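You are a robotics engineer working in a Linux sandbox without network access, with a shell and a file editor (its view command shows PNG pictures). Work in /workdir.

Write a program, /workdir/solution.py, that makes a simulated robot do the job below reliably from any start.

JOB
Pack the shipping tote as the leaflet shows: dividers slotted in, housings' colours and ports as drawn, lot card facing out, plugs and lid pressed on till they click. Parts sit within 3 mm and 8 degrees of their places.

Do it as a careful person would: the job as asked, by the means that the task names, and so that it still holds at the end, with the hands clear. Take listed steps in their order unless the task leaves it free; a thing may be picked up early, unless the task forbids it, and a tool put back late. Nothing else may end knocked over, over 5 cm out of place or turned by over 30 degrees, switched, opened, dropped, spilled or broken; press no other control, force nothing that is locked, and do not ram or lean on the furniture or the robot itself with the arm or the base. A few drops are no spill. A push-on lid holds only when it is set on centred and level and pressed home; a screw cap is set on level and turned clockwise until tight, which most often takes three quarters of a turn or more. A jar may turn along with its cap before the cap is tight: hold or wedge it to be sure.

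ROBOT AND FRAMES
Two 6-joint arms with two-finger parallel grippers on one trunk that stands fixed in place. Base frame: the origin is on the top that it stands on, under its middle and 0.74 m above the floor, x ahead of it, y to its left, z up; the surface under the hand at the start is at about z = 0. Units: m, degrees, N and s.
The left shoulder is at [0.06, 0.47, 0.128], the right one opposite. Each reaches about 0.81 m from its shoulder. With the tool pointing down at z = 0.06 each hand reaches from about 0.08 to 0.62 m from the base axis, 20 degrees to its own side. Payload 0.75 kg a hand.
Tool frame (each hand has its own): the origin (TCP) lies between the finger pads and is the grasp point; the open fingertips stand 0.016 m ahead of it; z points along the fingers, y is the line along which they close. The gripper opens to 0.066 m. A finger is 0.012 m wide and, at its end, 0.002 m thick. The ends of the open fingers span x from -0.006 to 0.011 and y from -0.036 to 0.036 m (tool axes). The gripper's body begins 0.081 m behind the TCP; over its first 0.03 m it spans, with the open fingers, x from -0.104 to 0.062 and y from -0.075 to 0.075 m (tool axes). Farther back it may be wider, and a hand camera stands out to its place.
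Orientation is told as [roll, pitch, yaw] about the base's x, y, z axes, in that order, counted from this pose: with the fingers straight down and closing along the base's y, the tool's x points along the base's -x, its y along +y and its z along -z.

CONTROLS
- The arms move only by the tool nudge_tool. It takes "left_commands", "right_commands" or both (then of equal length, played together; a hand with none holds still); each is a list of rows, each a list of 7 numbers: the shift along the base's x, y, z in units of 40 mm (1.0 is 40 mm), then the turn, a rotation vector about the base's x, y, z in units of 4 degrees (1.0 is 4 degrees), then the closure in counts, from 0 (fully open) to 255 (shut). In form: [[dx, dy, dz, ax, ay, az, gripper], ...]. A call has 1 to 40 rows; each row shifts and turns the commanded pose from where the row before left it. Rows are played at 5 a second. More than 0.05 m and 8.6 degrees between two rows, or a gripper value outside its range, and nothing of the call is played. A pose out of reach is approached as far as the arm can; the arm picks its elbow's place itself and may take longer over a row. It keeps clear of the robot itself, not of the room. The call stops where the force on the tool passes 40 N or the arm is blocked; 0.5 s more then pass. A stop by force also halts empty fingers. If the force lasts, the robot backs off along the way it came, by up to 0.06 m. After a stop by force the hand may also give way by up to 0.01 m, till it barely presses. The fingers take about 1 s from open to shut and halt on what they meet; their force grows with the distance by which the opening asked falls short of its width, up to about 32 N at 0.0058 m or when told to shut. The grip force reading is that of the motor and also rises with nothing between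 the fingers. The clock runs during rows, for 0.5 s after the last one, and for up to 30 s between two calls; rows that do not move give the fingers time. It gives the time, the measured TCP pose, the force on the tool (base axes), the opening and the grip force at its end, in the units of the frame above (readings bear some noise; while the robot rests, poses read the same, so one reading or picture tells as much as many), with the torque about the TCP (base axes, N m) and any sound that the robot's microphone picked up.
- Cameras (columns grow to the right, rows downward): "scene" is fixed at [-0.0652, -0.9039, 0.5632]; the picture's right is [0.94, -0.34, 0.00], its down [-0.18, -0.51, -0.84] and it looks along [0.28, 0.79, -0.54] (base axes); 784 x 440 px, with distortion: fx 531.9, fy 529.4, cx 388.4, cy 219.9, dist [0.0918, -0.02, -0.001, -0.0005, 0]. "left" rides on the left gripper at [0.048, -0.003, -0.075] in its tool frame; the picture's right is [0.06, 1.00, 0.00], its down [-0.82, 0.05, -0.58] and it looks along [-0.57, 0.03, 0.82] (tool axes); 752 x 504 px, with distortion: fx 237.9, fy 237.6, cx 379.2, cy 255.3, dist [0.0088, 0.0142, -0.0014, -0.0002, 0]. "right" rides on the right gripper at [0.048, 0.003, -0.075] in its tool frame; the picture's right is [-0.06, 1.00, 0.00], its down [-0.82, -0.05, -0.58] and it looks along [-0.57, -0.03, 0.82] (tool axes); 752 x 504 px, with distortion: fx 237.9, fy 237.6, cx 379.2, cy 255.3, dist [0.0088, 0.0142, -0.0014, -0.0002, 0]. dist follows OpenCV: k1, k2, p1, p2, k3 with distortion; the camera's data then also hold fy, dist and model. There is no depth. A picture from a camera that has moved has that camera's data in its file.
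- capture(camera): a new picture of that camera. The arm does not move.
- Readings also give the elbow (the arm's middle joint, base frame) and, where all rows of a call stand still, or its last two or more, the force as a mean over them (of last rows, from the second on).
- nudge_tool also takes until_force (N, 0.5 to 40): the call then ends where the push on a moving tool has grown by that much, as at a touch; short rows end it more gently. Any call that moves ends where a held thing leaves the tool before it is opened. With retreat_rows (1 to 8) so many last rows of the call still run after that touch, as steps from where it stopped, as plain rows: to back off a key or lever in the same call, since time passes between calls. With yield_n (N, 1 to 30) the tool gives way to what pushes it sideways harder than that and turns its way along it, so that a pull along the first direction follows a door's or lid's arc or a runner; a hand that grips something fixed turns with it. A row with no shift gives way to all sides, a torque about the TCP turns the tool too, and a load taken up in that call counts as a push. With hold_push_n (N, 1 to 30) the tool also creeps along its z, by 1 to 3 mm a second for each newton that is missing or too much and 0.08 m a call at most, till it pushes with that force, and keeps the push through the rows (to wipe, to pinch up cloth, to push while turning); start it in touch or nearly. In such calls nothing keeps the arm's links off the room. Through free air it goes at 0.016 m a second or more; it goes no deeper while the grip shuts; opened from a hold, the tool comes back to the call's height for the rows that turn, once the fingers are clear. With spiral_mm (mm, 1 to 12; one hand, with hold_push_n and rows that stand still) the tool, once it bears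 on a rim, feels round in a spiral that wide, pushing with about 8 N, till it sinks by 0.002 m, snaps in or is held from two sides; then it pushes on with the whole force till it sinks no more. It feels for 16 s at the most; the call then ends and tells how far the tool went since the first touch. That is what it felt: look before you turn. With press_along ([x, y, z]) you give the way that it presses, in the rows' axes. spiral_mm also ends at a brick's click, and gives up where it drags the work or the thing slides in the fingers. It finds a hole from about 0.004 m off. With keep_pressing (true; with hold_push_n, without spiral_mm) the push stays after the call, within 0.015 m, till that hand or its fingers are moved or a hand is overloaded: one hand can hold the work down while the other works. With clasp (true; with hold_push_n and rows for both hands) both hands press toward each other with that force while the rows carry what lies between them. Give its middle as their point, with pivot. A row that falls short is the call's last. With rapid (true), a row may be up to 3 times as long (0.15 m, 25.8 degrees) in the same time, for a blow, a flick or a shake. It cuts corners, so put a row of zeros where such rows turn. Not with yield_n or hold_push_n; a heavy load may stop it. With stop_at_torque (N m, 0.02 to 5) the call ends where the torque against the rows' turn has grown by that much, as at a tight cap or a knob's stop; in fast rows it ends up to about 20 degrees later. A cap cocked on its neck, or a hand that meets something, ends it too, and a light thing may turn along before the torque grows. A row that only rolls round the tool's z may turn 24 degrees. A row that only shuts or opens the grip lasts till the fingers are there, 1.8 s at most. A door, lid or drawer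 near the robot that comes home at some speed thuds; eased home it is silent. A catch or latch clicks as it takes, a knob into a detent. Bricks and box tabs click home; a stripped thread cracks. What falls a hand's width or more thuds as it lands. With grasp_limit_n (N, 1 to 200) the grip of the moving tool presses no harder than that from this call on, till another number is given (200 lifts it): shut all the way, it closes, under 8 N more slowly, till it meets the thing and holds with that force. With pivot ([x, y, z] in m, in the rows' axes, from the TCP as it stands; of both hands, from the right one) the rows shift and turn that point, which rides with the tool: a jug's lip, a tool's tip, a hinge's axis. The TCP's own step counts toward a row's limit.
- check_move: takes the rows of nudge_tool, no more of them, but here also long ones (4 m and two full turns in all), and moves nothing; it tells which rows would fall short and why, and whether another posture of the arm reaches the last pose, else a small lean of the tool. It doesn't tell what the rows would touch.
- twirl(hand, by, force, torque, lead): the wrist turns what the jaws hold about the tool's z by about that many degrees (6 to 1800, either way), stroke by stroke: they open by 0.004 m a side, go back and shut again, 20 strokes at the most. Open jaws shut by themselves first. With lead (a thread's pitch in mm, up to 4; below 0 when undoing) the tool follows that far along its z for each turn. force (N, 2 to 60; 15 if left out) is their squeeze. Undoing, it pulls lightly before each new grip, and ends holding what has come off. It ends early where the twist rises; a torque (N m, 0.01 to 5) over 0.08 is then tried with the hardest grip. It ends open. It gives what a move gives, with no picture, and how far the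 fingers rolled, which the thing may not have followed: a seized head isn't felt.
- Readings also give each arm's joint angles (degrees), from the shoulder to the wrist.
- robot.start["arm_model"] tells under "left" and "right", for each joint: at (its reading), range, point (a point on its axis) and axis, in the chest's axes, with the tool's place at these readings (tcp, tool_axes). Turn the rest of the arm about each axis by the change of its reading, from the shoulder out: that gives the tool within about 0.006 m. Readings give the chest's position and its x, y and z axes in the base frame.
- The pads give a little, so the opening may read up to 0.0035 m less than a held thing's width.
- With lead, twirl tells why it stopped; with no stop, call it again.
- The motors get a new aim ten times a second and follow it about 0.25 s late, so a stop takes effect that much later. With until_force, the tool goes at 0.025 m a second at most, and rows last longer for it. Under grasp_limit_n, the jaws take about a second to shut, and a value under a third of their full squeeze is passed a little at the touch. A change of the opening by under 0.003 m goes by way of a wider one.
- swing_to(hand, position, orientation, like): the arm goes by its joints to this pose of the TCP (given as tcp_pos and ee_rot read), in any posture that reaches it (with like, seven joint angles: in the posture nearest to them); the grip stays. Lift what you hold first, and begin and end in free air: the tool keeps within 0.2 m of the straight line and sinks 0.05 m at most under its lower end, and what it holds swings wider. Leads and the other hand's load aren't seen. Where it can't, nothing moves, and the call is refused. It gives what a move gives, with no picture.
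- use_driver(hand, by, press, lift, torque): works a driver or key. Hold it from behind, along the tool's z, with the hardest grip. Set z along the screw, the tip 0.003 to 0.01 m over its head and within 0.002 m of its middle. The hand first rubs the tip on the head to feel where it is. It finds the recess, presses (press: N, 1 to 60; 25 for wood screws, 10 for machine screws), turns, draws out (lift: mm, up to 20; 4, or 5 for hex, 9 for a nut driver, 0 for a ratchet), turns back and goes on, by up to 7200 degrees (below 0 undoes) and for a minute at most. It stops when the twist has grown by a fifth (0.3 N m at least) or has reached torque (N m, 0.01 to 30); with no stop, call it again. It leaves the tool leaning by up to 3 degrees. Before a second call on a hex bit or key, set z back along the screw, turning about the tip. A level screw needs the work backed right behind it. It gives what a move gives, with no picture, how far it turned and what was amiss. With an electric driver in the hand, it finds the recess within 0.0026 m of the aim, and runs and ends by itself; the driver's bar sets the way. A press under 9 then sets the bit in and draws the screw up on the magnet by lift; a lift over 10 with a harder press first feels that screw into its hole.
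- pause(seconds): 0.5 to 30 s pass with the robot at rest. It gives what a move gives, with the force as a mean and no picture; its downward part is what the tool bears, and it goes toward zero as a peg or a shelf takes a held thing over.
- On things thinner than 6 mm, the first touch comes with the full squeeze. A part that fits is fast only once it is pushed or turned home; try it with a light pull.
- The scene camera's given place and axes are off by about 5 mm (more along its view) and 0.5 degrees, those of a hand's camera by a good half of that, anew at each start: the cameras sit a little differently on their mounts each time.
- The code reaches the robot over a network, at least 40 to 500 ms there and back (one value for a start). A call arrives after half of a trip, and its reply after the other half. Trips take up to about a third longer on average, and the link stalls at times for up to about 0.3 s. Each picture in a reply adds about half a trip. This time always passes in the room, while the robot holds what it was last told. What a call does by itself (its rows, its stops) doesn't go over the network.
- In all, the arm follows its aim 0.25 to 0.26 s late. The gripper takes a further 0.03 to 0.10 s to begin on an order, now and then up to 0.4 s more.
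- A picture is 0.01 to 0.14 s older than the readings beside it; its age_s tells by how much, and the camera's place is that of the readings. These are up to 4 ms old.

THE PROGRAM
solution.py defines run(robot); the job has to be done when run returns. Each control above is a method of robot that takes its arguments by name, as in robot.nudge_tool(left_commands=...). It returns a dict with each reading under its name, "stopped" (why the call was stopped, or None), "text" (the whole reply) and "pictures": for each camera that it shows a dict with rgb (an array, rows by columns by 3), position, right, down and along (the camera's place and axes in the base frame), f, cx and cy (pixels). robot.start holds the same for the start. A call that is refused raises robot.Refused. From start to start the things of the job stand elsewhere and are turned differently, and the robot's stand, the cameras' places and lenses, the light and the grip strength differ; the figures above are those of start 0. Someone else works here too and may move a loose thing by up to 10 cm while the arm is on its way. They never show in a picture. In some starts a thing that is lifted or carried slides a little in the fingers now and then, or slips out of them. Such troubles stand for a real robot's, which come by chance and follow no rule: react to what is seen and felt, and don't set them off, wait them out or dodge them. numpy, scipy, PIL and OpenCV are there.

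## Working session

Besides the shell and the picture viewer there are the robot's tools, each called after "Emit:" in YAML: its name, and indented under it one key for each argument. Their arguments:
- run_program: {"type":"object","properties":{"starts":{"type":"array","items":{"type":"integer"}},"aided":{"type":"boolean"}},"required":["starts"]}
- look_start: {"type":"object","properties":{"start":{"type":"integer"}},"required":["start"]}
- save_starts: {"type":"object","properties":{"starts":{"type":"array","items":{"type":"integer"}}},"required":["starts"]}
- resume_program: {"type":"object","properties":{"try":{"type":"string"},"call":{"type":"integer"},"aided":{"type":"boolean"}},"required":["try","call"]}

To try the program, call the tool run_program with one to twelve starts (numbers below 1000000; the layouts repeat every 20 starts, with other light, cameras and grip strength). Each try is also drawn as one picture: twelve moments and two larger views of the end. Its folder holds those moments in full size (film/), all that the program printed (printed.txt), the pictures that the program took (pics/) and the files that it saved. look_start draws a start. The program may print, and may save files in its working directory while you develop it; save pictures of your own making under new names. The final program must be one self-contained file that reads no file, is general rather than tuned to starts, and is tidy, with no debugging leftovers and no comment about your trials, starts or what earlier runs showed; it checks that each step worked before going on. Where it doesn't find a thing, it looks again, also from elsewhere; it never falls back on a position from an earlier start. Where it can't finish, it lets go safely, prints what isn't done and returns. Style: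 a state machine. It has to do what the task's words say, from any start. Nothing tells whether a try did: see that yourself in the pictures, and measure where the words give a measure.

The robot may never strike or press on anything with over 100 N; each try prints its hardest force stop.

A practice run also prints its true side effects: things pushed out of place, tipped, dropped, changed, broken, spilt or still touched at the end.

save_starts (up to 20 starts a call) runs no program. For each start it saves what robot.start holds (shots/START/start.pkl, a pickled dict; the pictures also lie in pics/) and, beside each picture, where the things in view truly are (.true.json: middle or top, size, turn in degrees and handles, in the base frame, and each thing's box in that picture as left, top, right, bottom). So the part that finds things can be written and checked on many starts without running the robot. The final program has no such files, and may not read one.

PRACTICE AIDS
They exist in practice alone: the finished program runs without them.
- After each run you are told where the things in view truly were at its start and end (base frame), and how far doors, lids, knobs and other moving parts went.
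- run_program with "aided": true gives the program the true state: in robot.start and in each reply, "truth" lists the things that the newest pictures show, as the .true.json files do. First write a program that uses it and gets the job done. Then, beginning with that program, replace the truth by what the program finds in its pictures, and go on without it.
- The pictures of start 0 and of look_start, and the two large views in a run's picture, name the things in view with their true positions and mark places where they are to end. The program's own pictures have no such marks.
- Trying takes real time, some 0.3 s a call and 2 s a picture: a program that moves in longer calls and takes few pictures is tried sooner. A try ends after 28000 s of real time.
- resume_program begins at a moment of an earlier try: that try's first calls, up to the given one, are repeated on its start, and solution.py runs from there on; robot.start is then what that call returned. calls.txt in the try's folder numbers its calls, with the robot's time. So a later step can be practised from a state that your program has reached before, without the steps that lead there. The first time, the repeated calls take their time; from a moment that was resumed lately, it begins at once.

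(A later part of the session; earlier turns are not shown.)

```bash
cd /workdir && cat src/90_packer.py src/85_surveyor.py
```

```text
# ------------------------------------------------------------------- packing

class State(Enum):
    PREPARE = auto()
    CHOOSE = auto()
    PICK = auto()
    DRAG = auto()
    REVIEW = auto()
    CARRY = auto()
    HAND_OVER = auto()
    INSERT = auto()
    SET_DOWN = auto()
    CHECK = auto()
    INSPECT = auto()
    RECOVER = auto()
    LEAVE = auto()
    DONE = auto()


class Packer:
    """The state machine. Each state is a method that returns the next state."""
    PATIENCE = 20

    def __init__(self, robot):
        self.scene = Scene(robot)
        self.planner = Planner(self.scene)
        self.surveyor = Surveyor(self.scene, self.planner)
        self.handler = Handler(self.scene, self.planner)
        self.prepared = self.inspected = False
        self.part = self.place = self.leg = None
        self.attempts = self.most = 0

    def run(self):
        state = State.PREPARE
        while state is not State.DONE:
            try:
                state = getattr(self, state.name.lower())()
            except Trouble as trouble:
                print(f"{state.name.lower()}: {trouble}")
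                self.attempts += 1
                if state is not State.LEAVE and self.attempts < self.PATIENCE:
                    state = State.RECOVER
                else:
                    state = State.LEAVE if self.attempts < self.PATIENCE + 4 else State.DONE
        missing = [place.shape.name for place in chain(*STEPS) if place not in self.scene.filled]
        print("Not done: " + ", ".join(missing) if missing else "The tote is packed.")

    @property
    def target(self):
        return self.place.target(self.scene.tote)

    def prepare(self):
        self.surveyor.place_cameras()
        self.surveyor.find_leaflet()
        self.surveyor.find_tote()
        self.surveyor.calibrate_arms()
        self.surveyor.survey()
        self.prepared = True
        return State.CHOOSE

    def due(self):
        """The empty places of the first step that is not done."""
        steps = ([place for place in step if place not in self.scene.filled] for step in STEPS)
        return next(filter(None, steps), [])

    def choose(self):
        """Takes the easiest part and place of those that are due."""
        places = self.due()
        if not places or self.attempts >= self.PATIENCE:
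            return State.LEAVE
        shape = places[0].shape
        if shape is LID and not self.inspected:
            return State.INSPECT
        if not self.surveyor.search(shape):
            print(f"No {shape.name} is to be found.")
            return State.LEAVE
        options = []
        for part in self.surveyor.known(shape):
            picks = self.planner.picks(part, 15 if part.upright else 5)
            for place in places:
                leg = self.planner.onto(part, picks, place.target(self.scene.tote))
                ease = (not leg.in_place, leg.cost) if leg else (True, np.inf)
                in_the_way = self.scene.in_tote(part) and self.attempts < self.PATIENCE / 2
                options.append(((not in_the_way, *ease), part, picks, place))
        options.sort(key=lambda option: option[0])
        self.attempts += 1
        first = [option for option in options if option[0][0] == options[0][0][0]]
        for _, self.part, picks, self.place in first:
            self.leg = self.planner.plan(self.part, picks, self.target)
            if self.leg:
                return State.PICK
        _, self.part, _, self.place = options[0]
        self.leg = self.planner.fish_out(self.part) or self.planner.drag(self.part)
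        if self.leg is None:
            return State.REVIEW
        return State.DRAG if self.leg.slides else State.PICK

    def drag(self):
        self.handler.drag(self.part, self.leg)
        return State.REVIEW

    def review(self):
        """Looks closely at a part that could not be taken, and at the tote if that is near."""
        for arm in self.scene.arms:
            self.planner.withdraw(arm)
        if self.scene.in_tote(self.part):
            self.scene.calibration.tote_touched()
            self.surveyor.find_tote()
        self.surveyor.examine_anew(self.part.shape, self.part.middle)
        if self.attempts % 5 == 4:
            self.surveyor.survey()
        return State.CHOOSE

    def onward(self):
        if self.leg.final:
            return State.INSERT
        return State.HAND_OVER if self.leg.taker else State.SET_DOWN

    def pick(self):
        if self.handler.pick(self.part, self.leg):
            return self.onward()
        self.planner.withdraw(self.leg.arm)
        plain = self.part.upright and not self.scene.in_tote(self.part)
        return State.CHOOSE if plain else State.REVIEW

    def hold(self):
        """A leg that begins with the grasp in which the part is held now."""
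        leg = self.leg if self.leg.arm.held else self.leg.taker
        held = leg.arm.held.pose
        return Leg(leg.arm, leg.shape, leg.grip, inverse(held), 0.0, leg.arm.tool @ held)

    def carry(self):
        """Plans anew for a part in the hand; if it has balked and can stand, it is set down."""
        hold = self.hold()
        leg = self.place in self.due() and self.planner.plan(self.part, [hold], self.target)
        if not leg or hold.arm.held.balked and hold.shape.axle:
            leg = self.planner.put_aside(self.part, hold) or leg
        if not leg:
            return State.LEAVE
        self.leg = leg
        return self.onward()

    def hand_over(self):
        self.handler.hand_over(self.leg)
        return State.CARRY

    def insert(self):
        self.handler.insert(self.leg, self.place)
        return State.CHECK

    def set_down(self):
        fished = self.scene.in_tote(self.part, 0)
        self.part = self.handler.set_down(self.leg)
        return State.REVIEW if fished else State.CHOOSE

    def sits(self, place, view):
        """Whether a picture shows a part in its place.

        A plate is judged by how far its top edge is off sideways or upward, as its foot and
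        ends are hidden; for the card, which may lean in its holder, that takes a view from above.
        """
        thing, room = Thing(place.shape, place.pose), (4 if place.carrier else 2.7) * MM
        wanted, card = thing.corners, place is CARD_PLACE
        aside = abs(unit(apply(inverse(self.scene.tote @ place.pose), view.eye))[1])
        if card and aside > 0.6 or not self.handler.measure_packed(view, thing):
            return False
        off = (thing.corners - wanted) @ place.pose[:3, :3]
        if thing.on_edge:
            off = off[wanted[:, 2] > wanted[:, 2].mean()] * (card, 1, 1)
        if length(off.mean(0)) > room or length(off).max() > 1.5 * room:
            return False
        self.scene.filled[place] = thing
        return True

    def verify(self, places, views=()):
        """Looks at packed parts, if need be from all sides; seeks those that are not in place."""
        doubtful = list(places)
        for place in places:
            spot = apply(self.scene.tote, place.pose[:3, 3])
            views = chain(views, self.surveyor.views_round(spot))
            while place in doubtful and (sight := next(views, None)):
                # From above the lid hides the tote, which was last seen as the lid went on.
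                if self.scene.follow_tote(*sight) or LID_PLACE in self.scene.filled:
                    doubtful = [other for other in doubtful if not self.sits(other, sight[1])]
            views = ()
        for place in doubtful:
            if place.carrier not in doubtful:
                print(f"The {place.shape.name} is not in its place.")
                del self.scene.filled[place]
                if place.shape is CARD:
                    # It may only lean in its holder, so it is first sought there.
                    self.scene.remember(Thing(CARD, place.target(self.scene.tote)))
                else:
                    self.surveyor.examine_tote(place.shape)
        return not doubtful

    def check(self):
        """Looks at the part just packed, and at those that packing it may have upset."""
        arm, place, filled = self.leg.arm, self.place, self.scene.filled
        filled[place] = Thing(place.shape, place.pose)
        arm.grip(WIDEST)
        beside = CARD_PLACE if place is LID_PLACE else place.carrier
        packed = self.verify([place] + [beside] * bool(beside), [(arm, self.scene.look(arm))])
        if packed and len(filled) > self.most:
            self.most, self.attempts = len(filled), 0
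        return State.CHOOSE

    def inspect(self):
        """Looks over all that is in the tote, before the lid hides it."""
        self.inspected = self.verify([p for p in self.scene.filled if p is not CARD_PLACE])
        return State.CHOOSE

    def recover(self):
        """Frees the hands and finds out what they hold and where things are now."""
        dropped = [arm.held.within(arm.tool) for arm in self.scene.arms if arm.lost_load]
        for arm in self.scene.arms:
            if arm.lost_load:
                arm.held = None
                arm.grip(0)
            elif arm.held and arm.burdened:
                self.handler.unburden(arm)
            self.planner.withdraw(arm)
        if not self.prepared:
            return State.PREPARE
        self.scene.calibration.tote_touched()
        self.surveyor.find_tote()
        for thing in dropped:
            self.scene.lose(thing)
            if not self.surveyor.examine(thing.shape, thing.middle, 0.13):
                self.surveyor.examine_tote(thing.shape)
        if not any(arm.held for arm in self.scene.arms):
            return State.CHOOSE
        if self.place.carrier in self.scene.filled:
            self.verify([self.place.carrier])
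        return State.CARRY

    def leave(self):
        """Lets go of whatever is held and takes both hands clear."""
        for arm in self.scene.arms:
            leg = arm.held and self.planner.put_aside(self.part, self.hold())
            if leg and self.attempts < self.PATIENCE + 2:
                self.handler.set_down(leg)
            elif arm.held:
                self.handler.abandon(arm)
            self.planner.withdraw(arm)
        for arm in self.scene.arms:
            self.planner.park(arm)
        return State.DONE


def run(robot):
    Packer(robot).run()


# ----------------------------------------------------------------- surveying

class Surveyor:
    """Takes the hand cameras round the table to find things."""
    SPOTS = ((0.1, -0.24), (0.27, -0.36), (0.45, -0.38), (0.36, -0.14),
             (0.16, 0.05), (0.42, 0.08), (0.25, 0.33), (0.48, 0.38))

    def __init__(self, scene, planner):
        self.scene, self.planner = scene, planner

    def place_cameras(self):
        """Draws the hands back and finds where the cameras sit on them."""
        for arm in reversed(self.scene.arms):
            arm.move(shift(0.27 - arm.tool[0, 3], 0, max(0.24 - arm.tool[2, 3], 0)) @ arm.tool, 0.2)
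            for lean, y in ((25, 0.38), (35, 0.3), (10, 0.45), (0, 0.25)):
                pose = standing(0.3, y * np.sign(arm.shoulder[1]), 0, 0.22) @ turn_y(lean * DEG)
                arm.follow([arm.posture(pose @ DOWNWARD)])
                if self.scene.calibrate_camera(arm):
                    break

    def find_leaflet(self):
        arm, guess = self.scene.arms[0], standing(0.5, -0.04) @ LEAFLET_LEAN
        for y, elevation in ((0.0, 42), (0.08, 55), (-0.05, 50)):
            pose = viewpoint((0.52, y, 0.06), -8 * DEG, elevation * DEG, 0.38)
            if self.planner.view_from(arm, [pose]):
                doubt = self.scene.calibration.doubt(arm.name, arm.q, guess)
                leaflet = leaflet_in(self.scene.look(arm), guess, doubt)
                if leaflet:
                    self.scene.leaflet = leaflet
                    return
        raise Trouble("the leaflet's stand is not in sight")

    def nearer_first(self, spot):
        return sorted(self.scene.arms, key=lambda arm: length(arm.shoulder[:2] - spot[:2]))

    def views_of(self, spot, elevations=(80, 70, 60, 50), turn=0.0, distance=0.33):
        """A picture of a spot from each hand that can get one, the free or nearer one first."""
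        for arm in sorted(self.nearer_first(spot), key=lambda arm: bool(arm.held)):
            poses = [viewpoint((*spot[:2], 0), azimuth + turn, elevation * DEG, distance)
                     for elevation in elevations for azimuth in (0, bearing(arm, spot))]
            if self.planner.view_from(arm, poses):
                yield arm, self.scene.look(arm)

    def views_round(self, spot):
        yield from self.views_of(spot, distance=0.22)
        yield from self.views_of(spot, (60, 50, 68), distance=0.22)
        yield from self.views_of(spot, (40, 30), distance=0.3)

    def find_tote(self):
        spots = [(0.28, 0.05), (0.35, 0.04), (0.2, 0.05), (0.28, -0.06), (0.28, 0.16)]
        known = self.scene.tote is not None
        for elevations, spot in product(((85, 75, 65, 55), (50, 40)),
                                        [self.scene.tote[:2, 3]] + spots if known else spots):
            for arm, view in self.views_of(spot, elevations, distance=0.36):
                if known and self.scene.follow_tote(arm, view) or self.scene.find_tote(arm, view):
                    return
        raise Trouble("the tote is not in sight")

    def calibrate_arms(self):
        """Each hand looks at the tote from several sides, to learn its arm's errors."""
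        looks = ((0, 70, 0.3), (0, 62, 0.19), (35, 80, 0.23), (-40, 75, 0.21), (80, 85, 0.19),
                 (0, 45, 0.27), (25, 50, 0.25), (-25, 50, 0.25), (0, 55, 0.36), (0, 35, 0.3))
        for arm in self.scene.arms:
            learnt = 0
            for turn, elevation, distance in looks:
                middle = apply(self.scene.tote, (0, 0, 0.04))
                azimuth = bearing(arm, middle) + turn * DEG * np.sign(arm.shoulder[1])
                pose = viewpoint(middle, azimuth, elevation * DEG, distance)
                if learnt < 5 and self.planner.view_from(arm, [pose], room=0.03):
                    learnt += self.scene.track_tote(arm, self.scene.look(arm), least=0.75)
            if learnt < 3:
                raise Trouble("the tote is not where it was")
            if arm is self.scene.arms[0]:
                self.find_leaflet()

    def look_at(self, spot, **angles):
        for arm, view in islice(self.views_of(spot, **angles), 1):
            self.scene.track_tote(arm, view, least=0.8)
            self.scene.notice_wood(view)
            self.scene.notice(view)

    def spots(self):
        """Spots all over the table, and then the rack and board that were seen from them."""
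        yield from self.SPOTS
        yield from [wood.middle for wood in self.scene.wood]

    def survey(self):
        for spot in self.spots():
            self.look_at(spot)

    def known(self, shape):
        return [thing for thing in self.scene.loose if thing.shape is shape and not thing.unsure]

    def _leads(self, shape):
        """Where something was seen that might be a part of this shape, the likeliest first."""
        last = self.scene.lost_at.get(shape, self.scene.tote[:3, 3])
        spots = [spot for shapes, spot in self.scene.leads if shape in shapes
                 and all(thing.distance(spot) > 0.015 for thing in self.scene.loose)]
        return ([thing.middle for thing in self.scene.loose if thing.shape is shape]
                + sorted(spots, key=lambda spot: length(spot - last)))

    def examine(self, shape, spot, radius):
        """Seeks a part that lies anyhow near a spot, from three sides; tells if it is there."""
        views, sightings = [], []
        distance = 0.2 + shape.body.half[0] / 2
        sides = (0, 85), (50, 62), (-50, 62), (0, 55), (0, 72), (90, 70), (-90, 70)
        for turn, elevation in sides:
            angles = (elevation,), turn * DEG, distance + 0.05 * (not sightings)
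            for arm, view in islice(self.views_of(spot, *angles), int(len(sightings) < 3)):
                self.scene.track_tote(arm, view, least=0.8)
                rest = self.scene.unexplained(view, shape.colour)
                pixels = rest.patch_near(shape.colour, spot, radius)
                if pixels is not None:
                    views.append(view)
                    sightings.append((rest, pixels))
                    spot, radius = view.locate(pixels.mean(0), 0.025)[0], 0.045
        thing = posed(shape, sightings, self.scene.obstacles()) if len(sightings) > 1 else None
        if thing is not None:
            self.scene.remember(faced(views, thing))
        return thing is not None

    def read_mark(self, thing):
        """Looks at an unsure thing from either side, to see which way its mark faces."""
        sides = [np.arctan2(*(sign * thing.pose[1::-1, 1])) for sign in (1, -1)]
        for side, arm in product(sides, self.nearer_first(thing.middle)):
            poses = [viewpoint(thing.middle, side + turn * DEG, elevation * DEG, 0.2)
                     for elevation in (55, 65) for turn in (0, 30, -30)]
            if thing.unsure and self.planner.view_from(arm, poses):
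                view = self.scene.look(arm)
                fit = best_match(view, thing, on_table(thing.pose, 3, 3), self.scene.wood_solids())
                if fit.good(0.7):
                    thing = faced([view], Thing(thing.shape, fit.pose))
                    self.scene.remember(thing)

    def examine_anew(self, shape, spot):
        for thing in list(self.scene.loose):
            if thing.shape is shape and thing.distance(spot) < 5 * MM:
                self.scene.lose(thing)
        self.examine(shape, spot, 0.05)

    def examine_tote(self, shape):
        return self.examine(shape, self.scene.tote[:3, 3], 0.15)

    def search(self, shape):
        """Follows up leads and goes over the table, from ever new angles, till it finds a part."""
        def look(spot):
            self.look_at(spot, **angles)
            for thing in [thing for thing in self.scene.loose if thing.shape is shape]:
                if not self.known(shape):
                    self.read_mark(thing)

        rounds = ((4, {"distance": 0.26 + shape.body.half[0] / 2}),
                  (8, {"elevations": (55, 65, 45), "distance": 0.24}),
                  (16, {"elevations": (65, 75, 55), "turn": 40 * DEG, "distance": 0.28}))
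        for most, angles in rounds:
            self._visit(shape, look, islice(self._new_leads(shape), most))
            self._visit(shape, lambda spot: self.examine_anew(shape, spot),
                        islice(self._new_leads(shape), most // 2))
            self._visit(shape, look, self.spots())
        if not self.known(shape):
            self.examine_tote(shape)
        return bool(self.known(shape))

    def _new_leads(self, shape):
        """Each time the likeliest lead that is not near an earlier one."""
        seen = []
        while spots := [spot for spot in self._leads(shape)
                        if all(length((old - spot)[:2]) > 0.04 for old in seen)]:
            seen.append(spots[0])
            yield spots[0]

    def _visit(self, shape, look, spots):
        for spot in spots:
            if not self.known(shape):
                look(spot)
```

```bash
cd /workdir && cat src/70_scene.py && cat dev/final.py && ls runs/043_start87/pics | tail -60 | grep png | tr '\n' ' '
```

```text
# --------------------------------------------------------------------- scene

def robot_solids():
    """The arms' feet and the camera pole between them."""
    solids = [(np.eye(4), Drum(52, (0, 100))), (np.eye(4), Block((-200, 15), (-25, 25), (0, 500)))]
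    for x, y, _ in SHOULDERS.values():
        solids += [(shift(x, y), Drum(105, (0, 20))), (shift(x, y), Drum(72, (0, 165)))]
    return solids


def nearby(solids, point, radius):
    return [(inverse(pose), solid) for pose, solid in solids
            if solid.distance(apply(inverse(pose), point)) < radius]


def clearance(points, near):
    return min((solid.distance(apply(into, points)).min() for into, solid in near), default=1.0)


class Scene:
    """What is known of the table: loose parts, fixtures, the tote and what is in it."""

    def __init__(self, robot):
        self.robot = robot
        self.calibration = Calibration(SHOULDERS)
        self.arms = [Arm(robot, name, self.calibration) for name in SHOULDERS]
        self.balances = {name: WhiteBalance() for name in SHOULDERS}
        self.loose, self.wood, self.leads = [], [], []
        self.filled, self.lost_at = {}, {}
        self.leaflet = None

    @property
    def tote(self):
        return self.calibration.tote

    @property
    def packed(self):
        return list(self.filled.values())

    def in_tote(self, thing, margin=0.02):
        return Thing(TOTE, self.tote).distance(thing.middle) < margin

    def other(self, arm):
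        return self.arms[arm is self.arms[0]]

    def wood_solids(self):
        return [solid for thing in self.wood for solid in thing.solids]

    def tote_solids(self, but=None):
        if self.tote is None:
            return []
        things = [Thing(TOTE, np.eye(4))] + [thing for thing in self.packed if thing is not but]
        return [solid for thing in things for solid in thing.within(self.tote).solids]

    def obstacles(self, but=None):
        things = self.wood + self.loose
        if self.tote is not None:
            things += [Thing(guide, self.tote) for guide in GUIDES]
        if self.leaflet:
            things += [self.leaflet, Thing(WALL, shift(self.leaflet.pose[0, 3]))]
        return ROBOT_SOLIDS + self.tote_solids(but) + [
            solid for thing in things if thing is not but for solid in thing.solids]

    def capture(self, arm):
        picture = self.robot.capture(camera=arm.name)["pictures"][arm.name]
        self.calibration.arm_moved(arm.name, arm.q)
        return View(picture, arm.tool @ arm.mount, self.balances[arm.name])

    def calibrate_camera(self, arm):
        """Finds where a camera sits on its hand from how the open fingers look."""
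        view = self.capture(arm)
        view.pose = np.eye(4)
        into = adjoint(arm.given_mount)
        fit = view.fit(finger_edges(arm.opening), inverse(arm.given_mount),
                       into @ spread(2.5, 0.2) @ into.T, reach=25)
        if fit.good(0.8):
            arm.mount = inverse(fit.pose)
        return fit.good(0.8)

    def look(self, arm):
        view = self.capture(arm)
        for hull in finger_hulls(arm.opening + 4 * MM * bool(arm.held)):
            view.cover(apply(arm.tool, hull))
        return view

    def screens(self, arm, loads=True):
        """What the hands put between an arm's camera and the table."""
        held = [hand.held.within(hand.tool) for hand in self.arms if hand.held and loads]
        return self.other(arm).solids + [solid for thing in held for solid in thing.solids]

    def track_tote(self, arm, view, mm=0.1, degrees=0.05, least=0.7):
        """Fits the tote, which may have moved so much, and learns from it if it fits."""
        slopes, doubt = self.calibration.tote_doubt(arm.name, arm.q)
        moved = spread((mm, mm, 0), (0, 0, degrees))
        doubt = doubt + moved
        screens = [(None, solid) for solid in TOTE.solids] + self.screens(arm)
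        screens += [solid for thing in self.packed if thing.shape in (CARD, LID)
                    for solid in thing.within(self.tote).solids]
        starts, bare = [None], view.without(BLUE)
        if np.trace(doubt[:3, :3]) > (6 * MM) ** 2:
            filled = NEUTRAL | (PURPLE | ORANGE | RED | WOOD) * bool(self.packed)
            starts = [bare.search(TOTE.body, filled, self.tote, doubt, rim)
                      for rim in (0.008, 0.02)] + starts
        fit = max((bare.fit(TOTE.edges, self.tote, doubt, screens, start) for start in starts),
                  key=lambda fit: fit.share * min(fit.count, 100))
        if not fit.good(least, 40):
            return False
        self.calibration.learn(slopes, moved, doubt, fit)
        view.pose = arm.tool @ arm.mount
        return True

    def follow_tote(self, arm, view):
        """Tracks the tote, allowing for ever larger moves, and lastly for faint edges."""
        allowances = ((0.1, 0.05, 0.75), (6, 3, 0.8), (40, 12, 0.88), (0.1, 0.05, 0.58))
        return any(self.track_tote(arm, view, *allowance) for allowance in allowances)

    def find_tote(self, arm, view):
        """Seeks the tote anywhere in a picture."""
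        for guess in totes_in(view):
            doubt = self.calibration.doubt(arm.name, arm.q, guess) + on_table(guess, 20, 12, 0, 0)
            fit = match(view, Thing(TOTE, guess), doubt, self.screens(arm))
            pose = holder_side(view, fit.pose) if fit.good(0.5, 60) else None
            if pose is not None:
                self.calibration.tote = standing(*pose[:2, 3], heading(pose))
                if self.track_tote(arm, view, 15, 4, 0.8):
                    return True
        return False

    def cover_fixtures(self, view):
        for pose, solid in ROBOT_SOLIDS + self.leaflet.solids:
            view.cover(apply(pose, solid.corners))

    def notice(self, view, shapes=PARTS):
        """Takes in the loose parts that a picture shows, and forgets those that are gone."""
        self.cover_fixtures(view)
        view.cover(apply(self.tote, TOTE.body.corners), 1)
        for thing in list(self.loose):
            inside = (thing.corners + thing.middle) / 2
            if (view.shows(view.project(thing.corners)).all()
                    and view.share(inside, thing.shape.colour) == 0):
                self.forget(thing)
        for group, middle, thing in parts_in(view, shapes, self.wood_solids()):
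            if thing is None:
                self.leads.append((group, middle))
            else:
                self.remember(thing)

    def notice_wood(self, view):
        self.cover_fixtures(view)
        for wood in wood_in(view):
            same = [old for old in self.wood if length(old.middle - wood.middle) < 0.09]
            best = max(same + [wood], key=lambda thing: np.prod(thing.shape.body.half))
            self.wood = [old for old in self.wood if old not in same] + [best]

    def unexplained(self, view, colour):
        """The same view, with the known things of a colour marked as hidden."""
        view = copy(view)
        view.free = view.free.copy()
        self.cover_fixtures(view)
        for thing in self.loose + [thing.within(self.tote) for thing in self.packed]:
            if thing.shape.colour & colour:
                view.cover(thing.corners, 2)
        return view

    def remember(self, thing):
        same = [old for old in self.loose if length((old.middle - thing.middle)[:2]) < 0.012
                or old.shape is thing.shape and old.distance(thing.middle) < 5 * MM]
        if not (thing.unsure and any(old.shape is thing.shape for old in same)):
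            self.loose = [old for old in self.loose if old not in same] + [thing]

    def forget(self, thing):
        self.loose = [old for old in self.loose if old is not thing]

    def lose(self, thing):
        """Forgets a thing, but for the spot where it last was."""
        self.forget(thing)
        self.lost_at[thing.shape] = thing.middle
        self.leads.append(([thing.shape], thing.middle))


ROBOT_SOLIDS = robot_solids()

# final RUN... : measures the tote's contents in the last pictures without the lid, and draws them from above
import sys,json;sys.path.insert(0,'/workdir/dev')
from rp import *
import core as C
from core import *
ims=[];lab=[]
def load_view(f,B):
    p=json.load(open(f[:-3]+'json'));p['rgb']=cv2.imread(f)[:,:,::-1];v=View(p,camera_pose(p),B[f.split('_')[-1]]);v.rgb=p['rgb'];return v
for a in sys.argv[1:]:
    run,t=a.split(":");x,y,w=map(float,t.split(","));g=standing(x*MM,y*MM,w*DEG)@shift(y=.0089)
    F=[f for f in picfiles(run) if '/000_' not in f];B={c+'.png':WhiteBalance() for c in('left','right')}
    for c in B: load_view([f for f in F if f.endswith(c)][0],B)
    P=list(chain(*STEPS[:5]));best=None;R={p:[] for p in P};nv=0
    for f in F[::-1][:60]:
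        v=load_view(f,B);tool=v.pose@inverse(frame(np.c_[[0,1,0],[-.82,0,-.575],[-.575,0,.82]],(.048,0,-.075)))
        if (v.classes&PURPLE>0).sum()<400 or (v.classes&ORANGE>0).sum()<400: continue
        for h in finger_hulls(WIDEST): v.cover(apply(tool,h),8)
        if v.shows(v.project(apply(g,TOTE.body.skeleton()))).mean()<.6 or (v.classes&BLUE>0).mean()>.08: continue
        into=adjoint(inverse(g)@v.pose);d=spread(3,1)+into@spread(6,3)@into.T
        fit=max((v.fit(TOTE.edges,g,d,[(None,s) for s in TOTE.solids],v.search(TOTE.body,NEUTRAL|PURPLE|ORANGE|RED|WOOD,g,d,rim,10)) for rim in(.008,.02)),key=lambda f:f.share)
        if not fit.good(.75,120): continue
        T=fit.pose;hs=holder_side(v,T)
        seen=[min(v.share(apply(T@p.pose,patch((-3,3),(-3,3),(21,21))),RED),1) for p in PLUG_PLACES]
        if sum(s>.5 for s in seen)<5: continue
        nv+=1
        for p in P:
            sc=Thing(TOTE,T).solids+[s for q in P if q is not p for s in Thing(q.shape,T@q.pose).solids]
            r=best_match(v,Thing(p.shape,T@p.pose),spread(1.5,2.5),sc)
            if r.good(.7):
                q=inverse(T@p.pose)@r.pose;top=p.shape.body.high*UP;R[p].append(np.r_[(apply(q,top)-top)*(not p.skew,1,1)*1e3,0 if p.carrier else heading(q)/DEG])
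        k=(sum(s>.5 for s in seen),unit(apply(inverse(T),v.eye))[2]*v.shows(v.project(apply(T,TOTE.body.skeleton()))).mean())
        if best is None or k>best[0]: best=k,v,T,f
        if nv>=3: break
    if not best: print(run,'NO VIEW');continue
    _,v,T,f=best;x,y=np.meshgrid(np.linspace(-.125,.125,375),np.linspace(.075,-.095,255))
    ims.append(cv2.remap(gam(np.ascontiguousarray(v.rgb[:,:,::-1])),v.project(apply(T,np.stack([x,y,0*x+.032],-1))).astype(np.float32),None,cv2.INTER_CUBIC));lab.append(run[9:])
    M={p:np.median(r,0) for p,r in R.items() if r}
    print(run,'views',nv,*['%s %d/%d %.1fmm %.0fdeg |'%(s[0].shape.name[:6],sum(p in M for p in s),len(s),max([length(M[p][:3]) for p in s if p in M] or [0]),max([abs(M[p][3]) for p in s if p in M] or [0])) for s in STEPS[:5]],flush=True)
mont(ims,4,'/workdir/v/m.png',1,lab)
590_right.png 594_left.png 598_right.png 602_left.png 605_right.png 607_right.png 615_right.png 617_right.png 627_right.png 630_left.png 632_left.png 634_left.png 636_left.png 640_left.png 643_right.png 645_right.png 648_right.png 649_left.png 651_right.png 652_left.png 661_left.png 664_left.png 666_left.png 668_left.png 670_left.png 677_right.png 678_left.png 681_right.png 682_left.png 692_left.png 
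```

```bash
cd /workdir && cat src/60_recognition.py
```

```text
# --------------------------------------------------------------- recognition

WOOD_HEIGHT, SLOT_FLOOR, PLUG_STEM = 0.015, 0.005, 0.006

# A mark is not there below the first of these contrasts, and surely there above the second.
FAINT, PLAIN = 0.08, 0.13


def on_table(pose, mm, degrees, height=1.5, lean=0.3):
    """The covariance, in a thing's own axes, for a thing that may slide on the table."""
    into = adjoint(frame(pose[:3, :3].T))
    return into @ spread((mm, mm, height), (lean, lean, degrees)) @ into.T


def in_workspace(point):
    return -0.06 < point[0] < 0.72 and abs(point[1]) < 0.68


def match(view, thing, covariance, screens=(), search=True):
    """Fits a thing near its supposed pose, first by its outline if that is asked for."""
    shape = thing.shape
    start = view.search(shape.body, shape.colour, thing.pose, covariance) if search else None
    screens = [(None, solid) for solid in shape.solids] + list(screens)
    return view.fit(shape.edges, thing.pose, covariance, screens, start, reach=8)


def best_match(view, thing, covariance, screens):
    """The fit from the supposed pose or, if that is poor, a better one by the outline."""
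    fit = match(view, thing, covariance, screens, search=False)
    if fit.good(0.85):
        return fit
    return max(fit, match(view, thing, covariance, screens), key=lambda f: f.share + f.weakest)


def slid_match(view, thing, covariance, screens, unmoved):
    """The fit of a thing that may have slid; the farther off it is, the better it has to be."""
    def merit(fit):
        slide = as_step(inverse(thing.pose) @ fit.pose)
        doubt = 0.05 * slide @ np.linalg.solve(covariance, slide) + 0.25 * (fit is not unmoved)
        return fit.good(), fit.share + fit.weakest - doubt

    fits = [match(view, thing, covariance, screens, search) for search in (False, True)]
    return max(unmoved, *fits, key=merit)


def resting_match(view, thing, covariance, screens):
    """The best fit of a thing at rest; a plate in a slot may lean either way."""
    fits = [best_match(view, thing, covariance, screens)]
    if thing.on_edge and not fits[0].good(0.9):
        for lean in np.array([0, -8, 8]) * DEG - thing.pose[2, 1]:
            for pivot in (thing.pose[:3, 3], thing.middle):
                pose = turned_about(thing.pose, pivot, lean * thing.pose[:3, 0])
                fits.append(match(view, Thing(thing.shape, pose), covariance, screens, False))
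    return max(fits, key=lambda fit: (fit.good(), fit.share + fit.weakest + 0.1 * (fit is fits[0])))


def contrast(view, thing):
    """How plainly a thing shows its mark; None if that cannot be told from here."""
    shape = thing.shape
    if shape.mark is None or shape.twins > 1 and abs(thing.pose[2, 2]) > 0.9:
        return None
    contrasts = [view.contrast(shape.mark, pose) for pose in shape.alike(thing.pose)]
    return max((c for c in contrasts if c is not None), default=None)


def faced(views, thing):
    """A box turned so that its mark is where the pictures show it, and nowhere else."""
    if thing.shape.mark is None:
        return thing
    middle = thing.shape.body.middle
    options = [Thing(thing.shape, thing.pose @ shift(*middle) @ turn @ shift(*-middle))
               for turn in (np.eye(4), turn_x(np.pi), turn_z(np.pi), turn_y(np.pi))]
    options = options[:4 // thing.shape.twins]
    seen = [[c for view in views if (c := contrast(view, option)) is not None]
            for option in options]
    scores = [sum(c - 0.1 for c in some) + option.upright * 1e-3
              for some, option in zip(seen, options)]
    best, plainest = options[np.argmax(scores)], max(chain(*seen), default=0.1)
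    unclear = not best.upright if best.shape.twins > 1 else plainest > FAINT
    best.unsure = unclear and plainest < PLAIN
    return best


def guesses(view, pixels, shape, wood):
    """The ways in which a thing of this shape could lie under a patch."""
    for turn in shape.rests:
        lying = Thing(shape, shape.resting(np.eye(4), turn))
        place, _, _ = view.footprint(pixels, lying.middle[2] + 2 * MM)
        if lying.upright and any(block.distance(apply(inverse(pose), place[:3, 3])) <= 0
                                 for pose, block in wood):
            foot = (SLOT_FLOOR if shape.colour & WHITE
                    else WOOD_HEIGHT - PLUG_STEM * (shape is PLUG))
            place = raised(view.footprint(pixels, lying.middle[2] + foot + 2 * MM)[0], foot)
        if shape is PLUG:
            headings = [0] if abs(turn[2, 2]) > 0.9 else [0, np.pi]
        else:
            headings = [0, np.pi / 2] if shape.colour & (PURPLE | ORANGE) else [0]
        for yaw in headings:
            yield lying.within(place @ turn_z(yaw))


def recognise(view, pixels, shapes, wood):
    """The thing that best explains a patch, if any does."""
    rough = [(view.overlap(pixels, guess.corners), guess)
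             for shape in shapes for guess in guesses(view, pixels, shape, wood)]
    least = max(0.3, 0.7 * max(overlap for overlap, _ in rough))
    best, best_score = None, 1.1
    for guess in (guess for overlap, guess in rough if overlap > least):
        size = guess.shape.body.half[0] / MM
        fit = match(view, guess, on_table(guess.pose, 2 + size / 25, min(200 / size, 8)), wood)
        thing = faced([view], Thing(guess.shape, fit.pose))
        score = view.overlap(pixels, thing.corners) + 0.7 * fit.share + 0.08 * thing.upright
        score += 0.3 * (contrast(view, thing) or 0)
        if score > best_score:
            best, best_score = thing, score
    if best is not None and not best.upright and length(best.middle - view.eye) > 0.29:
        best.unsure = True
    return best


def whole(view, pixels):
    """Whether a patch lies clear of the picture's border and of what covers it."""
    outline = cv2.convexHull(pixels.astype(np.int32))
    return bool(view.shows(outline + np.array(list(product((-2, 2), repeat=2))), 1).all())


def parts_in(view, shapes, wood):
    """Each patch of these shapes' colours: the shapes, its place and the thing, if it is one."""
    plates = [shape for shape in shapes if shape.colour & WHITE]
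    groups = [([s], s.colour) for s in shapes if s not in plates] + [(plates, WHITE | GREEN)]
    for group, colour in groups:
        for pixels in view.blobs(colour, 25, closed=3) if group else ():
            middle = view.locate(pixels.mean(0), 0.015)[0]
            if in_workspace(middle):
                plain = length(middle - view.eye) < 0.5 and (LID in group or whole(view, pixels))
                yield group, middle, recognise(view, pixels, group, wood) if plain else None


class Silhouette:
    """A patch that a thing has to cover, and not to stick out of where it is in sight."""

    def __init__(self, view, pixels, colour, solids):
        self.view = view
        stretch = np.linalg.cholesky(np.linalg.inv(np.cov(pixels.T) + np.eye(2)))
        self.ways = np.vstack([unit(compass(16)[:, :2] @ stretch.T), compass(12)[:, :2]]).T
        bleed = 1.4 if colour == RED else 0.5
        self.extent = (pixels @ self.ways).max(0) - bleed
        self.beyond = cv2.distanceTransform(view.free & (view.classes & colour == 0),
                                            cv2.DIST_L2, 5)
        grid = np.moveaxis(np.mgrid[:view.size[1]:3, :view.size[0]:3][::-1], 0, -1)
        rays = view.rays(grid).reshape(*grid.shape[:2], 3)
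        self.free = np.ones(grid.shape[:2])
        for into, solid in solids:
            enter, leave = solid.crossing(apply(into, view.eye), rays @ into[:3, :3].T, 0)
            self.free = np.where((0 < enter) & (enter < leave), np.minimum(self.free, enter),
                                 self.free)

    def misses(self, points):
        """By how many pixels each set of points falls short of the patch, or sticks out."""
        pixels = self.view.project(points)
        index = np.moveaxis(pixels, -1, 0)[::-1]
        free = map_coordinates(self.free, index / 3, order=0)
        shown = length(points - self.view.eye) < free + 0.003
        return np.hstack([np.maximum(self.extent - (pixels @ self.ways).max(1), 0),
                          0.7 * shown * map_coordinates(self.beyond, index, order=1)])


def descended(misses, poses, scale, rounds):
    """Poses moved so that their misses are least, the best first, and what they miss by."""
    def softened(some):
        miss = misses(some.reshape(-1, 4, 4)).reshape(*some.shape[:2], -1)
        return miss / (1 + abs(miss) / 3) ** 0.5

    for _ in range(rounds):
        miss = softened(poses[:, None] @ motion(np.eye(7, 6) * scale))
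        slopes = miss[:, :6] - miss[:, 6:]
        steps = [-np.linalg.solve(slopes @ slopes.transpose(0, 2, 1) + damping * np.eye(6),
                                  slopes @ miss[:, 6, :, None])[..., 0] * stride
                 for damping, stride in ((1e-3, 2), (1e-3, 1), (0.1, 1), (3, 1), (1, 0))]
        tried = np.stack([poses @ motion(step * scale) for step in steps], axis=1)
        costs = (softened(tried) ** 2).mean(-1)
        poses = tried[np.arange(len(poses)), costs.argmin(1)]
    return poses[np.argsort(costs.min(1))], np.sqrt(costs.min())


def posed(shape, sightings, solids):
    """The thing, lying anyhow, that makes these patches in these views; None if none does."""
    ways = [(view.eye, view.rays(pixels.mean(0))[0]) for view, pixels in sightings]
    across = [(eye, np.eye(3) - np.outer(way, way)) for eye, way in ways]
    middle = np.linalg.solve(sum(a for _, a in across) + np.diag(UP),
                             sum(a @ eye for eye, a in across) + 0.02 * UP)
    outlines = [Silhouette(*sighting, shape.colour, nearby(solids, middle, 0.2))
                for sighting in sightings]
    near = nearby(solids, middle, length(shape.body.half) + 0.02)
    skins = [solid.corners if isinstance(solid, Drum) else solid.skeleton(0.02)
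             for solid in shape.solids]
    cores = [solid for solid in shape.solids for _ in range(8)]
    skin = np.vstack(skins + [solid.middle for solid in cores]) - shape.body.middle
    needed = np.r_[[-0.7 * MM] * sum(map(len, skins)), [solid.half.min() for solid in cores]]
    levels = [0] + [apply(inverse(into), solid.corners)[:, 2].max() for into, solid in near]

    def misses(poses):
        """It is to match the patches, keep out of other things, and rather lie level on one."""
        points = skin @ poses[:, :3, :3].transpose(0, 2, 1) + poses[:, None, :3, 3]
        room = np.min([points[..., 2]] + [solid.distance(apply(into, points))
                                          for into, solid in near], axis=0)
        afloat = abs(points[..., 2].min(1)[:, None] - levels).min(1, keepdims=True)
        askew = poses[:, 2, :3] * np.roll(poses[:, 2, :3], 1, axis=1)
        return np.hstack([outline.misses(points) for outline in outlines]
                         + [np.maximum(needed - room, 0) / MM, 3 * afloat / MM, 20 * askew])

    levers = np.sqrt(shape.body.half @ shape.body.half - shape.body.half ** 2)
    scale = 0.4 * MM / np.r_[1, 1, 1, levers]
    turns = Rotation.random(60, np.random.default_rng(0)).as_rotvec()
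    poses, _ = descended(misses, shift(*middle) @ motion(np.c_[0 * turns, turns]), scale, 12)
    poses, miss = descended(misses, poses[:15], scale, 20)
    thing = Thing(shape, poses[0] @ shift(*-shape.body.middle))
    confirmed = any(match(view, thing, spread(1.5, 3), search=False).good(0.8, 25)
                    for view, _ in sightings)
    rests = thing.corners[:, 2].min() < 0.07
    shows = any(view.overlap(pixels, thing.corners) > 0.22 for view, pixels in sightings)
    return thing if rests and shows and miss < (1.5 if confirmed else 0.9) else None


def wood_in(view):
    """The wooden rack and board, as far as a picture shows them."""
    patches = list(view.blobs(WOOD, 60, opened=5))
    if not patches:
        return
    cell, corner = 0.004, np.array([-0.2, -0.8])
    cells = (view.locate(np.vstack(patches)[::2], WOOD_HEIGHT * 0.8)[:, :2] - corner) / cell
    ground = np.zeros((400, 400), np.uint8)
    ground[tuple(np.clip(np.rint(cells), 0, 399).astype(int).T)] = 1
    ground = cv2.morphologyEx(ground, cv2.MORPH_CLOSE, np.ones((9, 9), np.uint8))
    count, labels = cv2.connectedComponents(ground)
    for label in range(1, count):
        pose, long, wide = rectangle(np.argwhere(labels == label) * cell + corner)
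        if 0.04 < wide and long < 0.2 and in_workspace(pose[:3, 3]):
            x, y = long / 2 / MM, wide / 2 / MM
            yield Thing(obstacle("wood", Block((-x, x), (-y, y), (0, WOOD_HEIGHT / MM))), pose)


def wood_has_moved(before, after):
    """Whether much of the wood in a picture is where an earlier one showed bare table."""
    return any(before.share(after.locate(pixels[::9], WOOD_HEIGHT), TABLE) > 0.25
               for pixels in after.blobs(WOOD, 5000, opened=5, closed=15))


def totes_in(view):
    """The places of grey patches that are about as large as the tote."""
    for pixels in view.blobs(NEUTRAL, 2500, opened=13, closed=3):
        pose, long, wide = view.footprint(pixels, 0.04)
        if 0.14 < long < 0.36 and 0.09 < wide < 0.26 and in_workspace(pose[:3, 3]):
            yield from (pose, pose @ turn_z(np.pi / 2))


def holder_side(view, pose):
    """The tote's pose, turned so that its card holder is on the yellow; None if unclear."""
    top = patch((-33, 33), (-85, -71), (20, 20))
    poses = [pose, pose @ turn_z(np.pi)]
    shares = [view.share(apply(turned, top), YELLOW) for turned in poses]
    return poses[np.argmax(shares)] if max(shares) > 0.15 + min(shares) else None


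def leaflet_in(view, guess, doubt):
    covariance = doubt + on_table(guess, 70, 5, 3, 0.5)
    start = view.search(LEAFLET.body, WHITE, guess, covariance, rim=0.02, rounds=9)
    fit = view.fit(LEAFLET.edges, guess, covariance, start=start)
    return Thing(LEAFLET, fit.pose) if fit.good(0.6, 60) else None
```

```bash
cd /workdir && sed -n 480,566p runs/043_start89/calls.txt | tr '\n' ';'; echo; ls runs/043_start89/pics | grep png | tr '\n' ' '; ls dev; cat runs/043_start89/pics/$(ls runs/043_start89/pics | grep json | sed -n 150p)
```

```text
480 696.0 s capture;481 699.9 s nudge_tool;482 700.0 s capture;483 702.7 s nudge_tool;484 702.8 s capture;485 704.5 s nudge_tool;486 704.6 s capture;487 708.3 s nudge_tool;488 708.4 s capture;489 714.5 s nudge_tool;490 714.6 s capture;491 718.4 s nudge_tool;492 721.2 s nudge_tool;493 721.2 s capture;494 726.8 s nudge_tool;495 728.6 s nudge_tool;496 730.4 s nudge_tool;497 733.8 s nudge_tool;498 737.2 s nudge_tool;499 737.3 s capture;500 741.8 s nudge_tool;501 745.5 s nudge_tool;502 747.3 s nudge_tool;503 750.7 s nudge_tool;504 754.2 s nudge_tool;505 754.2 s capture;506 758.4 s nudge_tool;507 761.4 s nudge_tool;508 761.5 s capture;509 764.4 s nudge_tool;510 764.4 s capture;511 765.7 s nudge_tool;512 765.8 s capture;513 767.3 s nudge_tool;514 767.4 s capture;515 769.5 s nudge_tool;516 769.6 s capture;517 771.1 s nudge_tool;518 771.2 s capture;519 774.4 s nudge_tool;520 774.4 s capture;521 776.9 s nudge_tool;522 777.0 s capture;523 779.5 s nudge_tool;524 779.5 s capture;525 783.1 s nudge_tool;526 783.1 s capture;527 785.2 s nudge_tool;528 785.3 s capture;529 787.0 s nudge_tool;530 787.1 s capture;531 791.2 s nudge_tool;532 791.2 s capture;533 793.6 s nudge_tool;534 793.7 s capture;535 795.8 s nudge_tool;536 795.9 s capture;537 798.4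 s nudge_tool;538 798.5 s capture;539 801.5 s nudge_tool;540 804.9 s nudge_tool;541 805.0 s capture;542 807.5 s nudge_tool;543 807.6 s capture;544 810.6 s nudge_tool;545 810.7 s capture;546 813.4 s nudge_tool;547 813.4 s capture;548 815.2 s nudge_tool;549 815.3 s capture;550 817.8 s nudge_tool;551 817.9 s capture;552 820.1 s nudge_tool;553 822.7 s nudge_tool;554 822.8 s capture;555 824.3 s nudge_tool;556 824.4 s capture;557 826.7 s nudge_tool;558 826.8 s capture;559 828.3 s nudge_tool;560 828.3 s capture;561 833.9 s nudge_tool;562 834.0 s capture;563 839.5 s nudge_tool;564 839.6 s capture;565 842.1 s nudge_tool;566 842.2 s capture;
000_left.png 000_right.png 000_scene.png 003_right.png 007_left.png 010_left.png 012_left.png 015_left.png 017_left.png 019_left.png 022_left.png 024_left.png 027_left.png 031_right.png 033_right.png 035_right.png 038_right.png 040_right.png 043_right.png 045_right.png 048_right.png 050_right.png 054_left.png 057_left.png 059_left.png 062_left.png 064_right.png 067_left.png 069_left.png 072_left.png 078_left.png 082_right.png 083_left.png 085_right.png 086_left.png 094_right.png 095_left.png 107_left.png 111_left.png 113_left.png 118_left.png 122_right.png 123_left.png 125_right.png 126_left.png 132_right.png 133_left.png 144_left.png 148_left.png 150_left.png 159_left.png 163_right.png 164_left.png 166_right.png 167_left.png 173_right.png 174_left.png 185_left.png 188_right.png 190_right.png 197_right.png 199_right.png 214_right.png 216_right.png 218_right.png 227_right.png 229_right.png 241_right.png 243_right.png 245_right.png 255_right.png 263_left.png 265_left.png 275_left.png 277_left.png 289_left.png 292_right.png 294_right.png 300_right.png 302_right.png 315_right.png 317_right.png 319_right.png 326_right.png 328_right.png 340_right.png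 342_right.png 344_right.png 350_right.png 358_left.png 360_left.png 367_left.png 369_left.png 384_left.png 387_right.png 389_right.png 396_right.png 398_right.png 409_right.png 411_right.png 413_right.png 423_right.png 425_right.png 436_right.png 438_right.png 440_right.png 446_right.png 448_right.png 458_right.png 460_right.png 462_right.png 467_right.png 470_right.png 483_right.png 485_right.png 487_right.png 493_right.png 496_right.png 505_right.png 507_right.png 509_right.png 522_left.png 525_right.png 528_left.png 530_left.png 532_left.png 534_left.png 536_left.png 539_left.png 541_left.png 544_right.png 550_left.png 557_left.png 560_right.png 562_right.png 564_right.png 566_right.png 568_right.png 570_right.png 572_right.png 574_right.png 576_right.png 578_right.png 580_right.png 583_right.png 585_right.png 587_right.png 589_right.png 591_right.png 594_left.png 596_left.png 598_left.png 600_left.png 602_right.png 604_left.png 607_right.png 609_right.png 611_right.png 613_right.png 616_right.png 618_right.png 620_right.png 622_right.png 624_right.png 626_right.png 628_right.png 630_right.png 632_right.png 634_right.png 636_right.png 638_right.png 640_right.png 642_right.png 645_right.png 647_right.png 649_right.png 651_right.png 653_right.png 655_right.png 657_right.png 659_right.png 662_left.png 664_left.png 666_left.png 668_left.png 670_right.png 672_left.png 675_right.png 677_right.png 680_right.png 682_right.png 684_right.png 686_right.png 688_right.png 690_right.png 692_right.png 694_right.png 696_right.png 698_right.png 700_right.png 702_right.png 704_right.png 706_right.png 708_right.png 711_right.png 713_right.png 715_right.png 717_right.png 719_right.png 721_right.png 723_right.png 725_right.png 727_right.png 729_right.png 731_right.png 733_right.png 735_right.png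 737_right.png 739_right.png 741_right.png 745_left.png 747_left.png 749_left.png 751_left.png 754_right.png 756_left.png 758_left.png 760_left.png 762_left.png 764_left.png 766_left.png 768_left.png 770_left.png A.pkl
A2.pkl
__pycache__
_r.py
a1.py
a2.py
c1.py
c2.py
c3.py
cache.py
cardend.py
cardrel.py
core.py
data.py
drop.py
final.py
fing.py
h1.py
h2.py
h3.py
h4.py
h5.py
h6.py
hd.py
imp.py
k1.py
k10.py
k11.py
k12.py
k13.py
k14.py
k15.py
k16.py
k17.py
k18.py
k2.py
k3.py
k4.py
k5.py
k6.py
k7.py
k8.py
k9.py
kfit.py
kin.py
leaf.py
lint.py
m1.py
m2.py
m3.py
m4.py
m5.py
m6.py
m7.py
m8.py
m9.py
mounts.pkl
poses1.pkl
poses13.pkl
poses17.pkl
poses6.pkl
poses8.pkl
r_gap.txt
rp.py
s1.py
short.py
sight.py
slips.py
t1.py
t2.py
t5.py
tote1.py
tote2.py
tr.py
vw.py
wb.py
wb2.py
wrap.py
x1.py
x2.py
x3.py
x4.py
x5.py
x6.py
x7.py
{"position": [0.1103, 0.0493, 0.2468], "right": [-0.0436, 0.9979, 0.0484], "down": [0.801, 0.006, 0.5985], "along": [0.597, 0.0649, -0.7996], "f": 237.9, "cx": 379.2, "cy": 255.3, "fy": 237.6, "dist": [0.0088, 0.0142, -0.0014, -0.0002, 0], "model": "radial", "age_s": 0.1}
```

```bash
cd /workdir && grep -n "WALL\|LEAFLET" src/20_shapes.py && grep -n -A22 "^PLUG = " src/20_shapes.py && grep -n -B1 -A14 "^HAND_SOLIDS" src/*.py && python3 - <<'E'
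import json,glob,os
from PIL import Image,ImageDraw
import numpy as np
F=sorted(glob.glob('/workdir/runs/043_start89/pics/*.png'))
for f in F:
    n=int(os.path.basename(f)[:3])
    if 483<=n<=660:
        d=json.load(open(f[:-3]+'json')); print(os.path.basename(f),d['position'],d['along'],end=' | ')
def mont(files,cols,out,sc=0.5):
    ims=[Image.open(f).convert('RGB') for f in files]; w,h=int(752*sc),int(504*sc)
    m=Image.new('RGB',(w*cols,h*((len(ims)+cols-1)//cols)))
    for i,(im,f) in enumerate(zip(ims,files)):
        im=im.resize((w,h),Image.LANCZOS); ImageDraw.Draw(im).text((3,3),f.split('/')[-3][-2:]+' '+os.path.basename(f),fill='yellow'); m.paste(im,(i%cols*w,i//cols*h))
    m.save(out)
P='/workdir/runs/043_start87/pics/'
mont([P+x+'.png' for x in '617_right 627_right 630_left 640_left 649_left 661_left 664_left 692_left'.split()],4,'/workdir/v/a87.png')
E
```

```text
303:LEAFLET = obstacle("leaflet", Block((0, 2), (-210, 210), (0, 300)), WHITE)
304:LEAFLET_LEAN = turn_y(30 * DEG)
305:WALL = obstacle("wall behind the leaflet", Block((210, 500), (-1000, 1000), (0, 1000)))
```

View /workdir/v/a87.png

```text
The path /workdir/v/a87.png does not exist. Please provide a valid path.
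```

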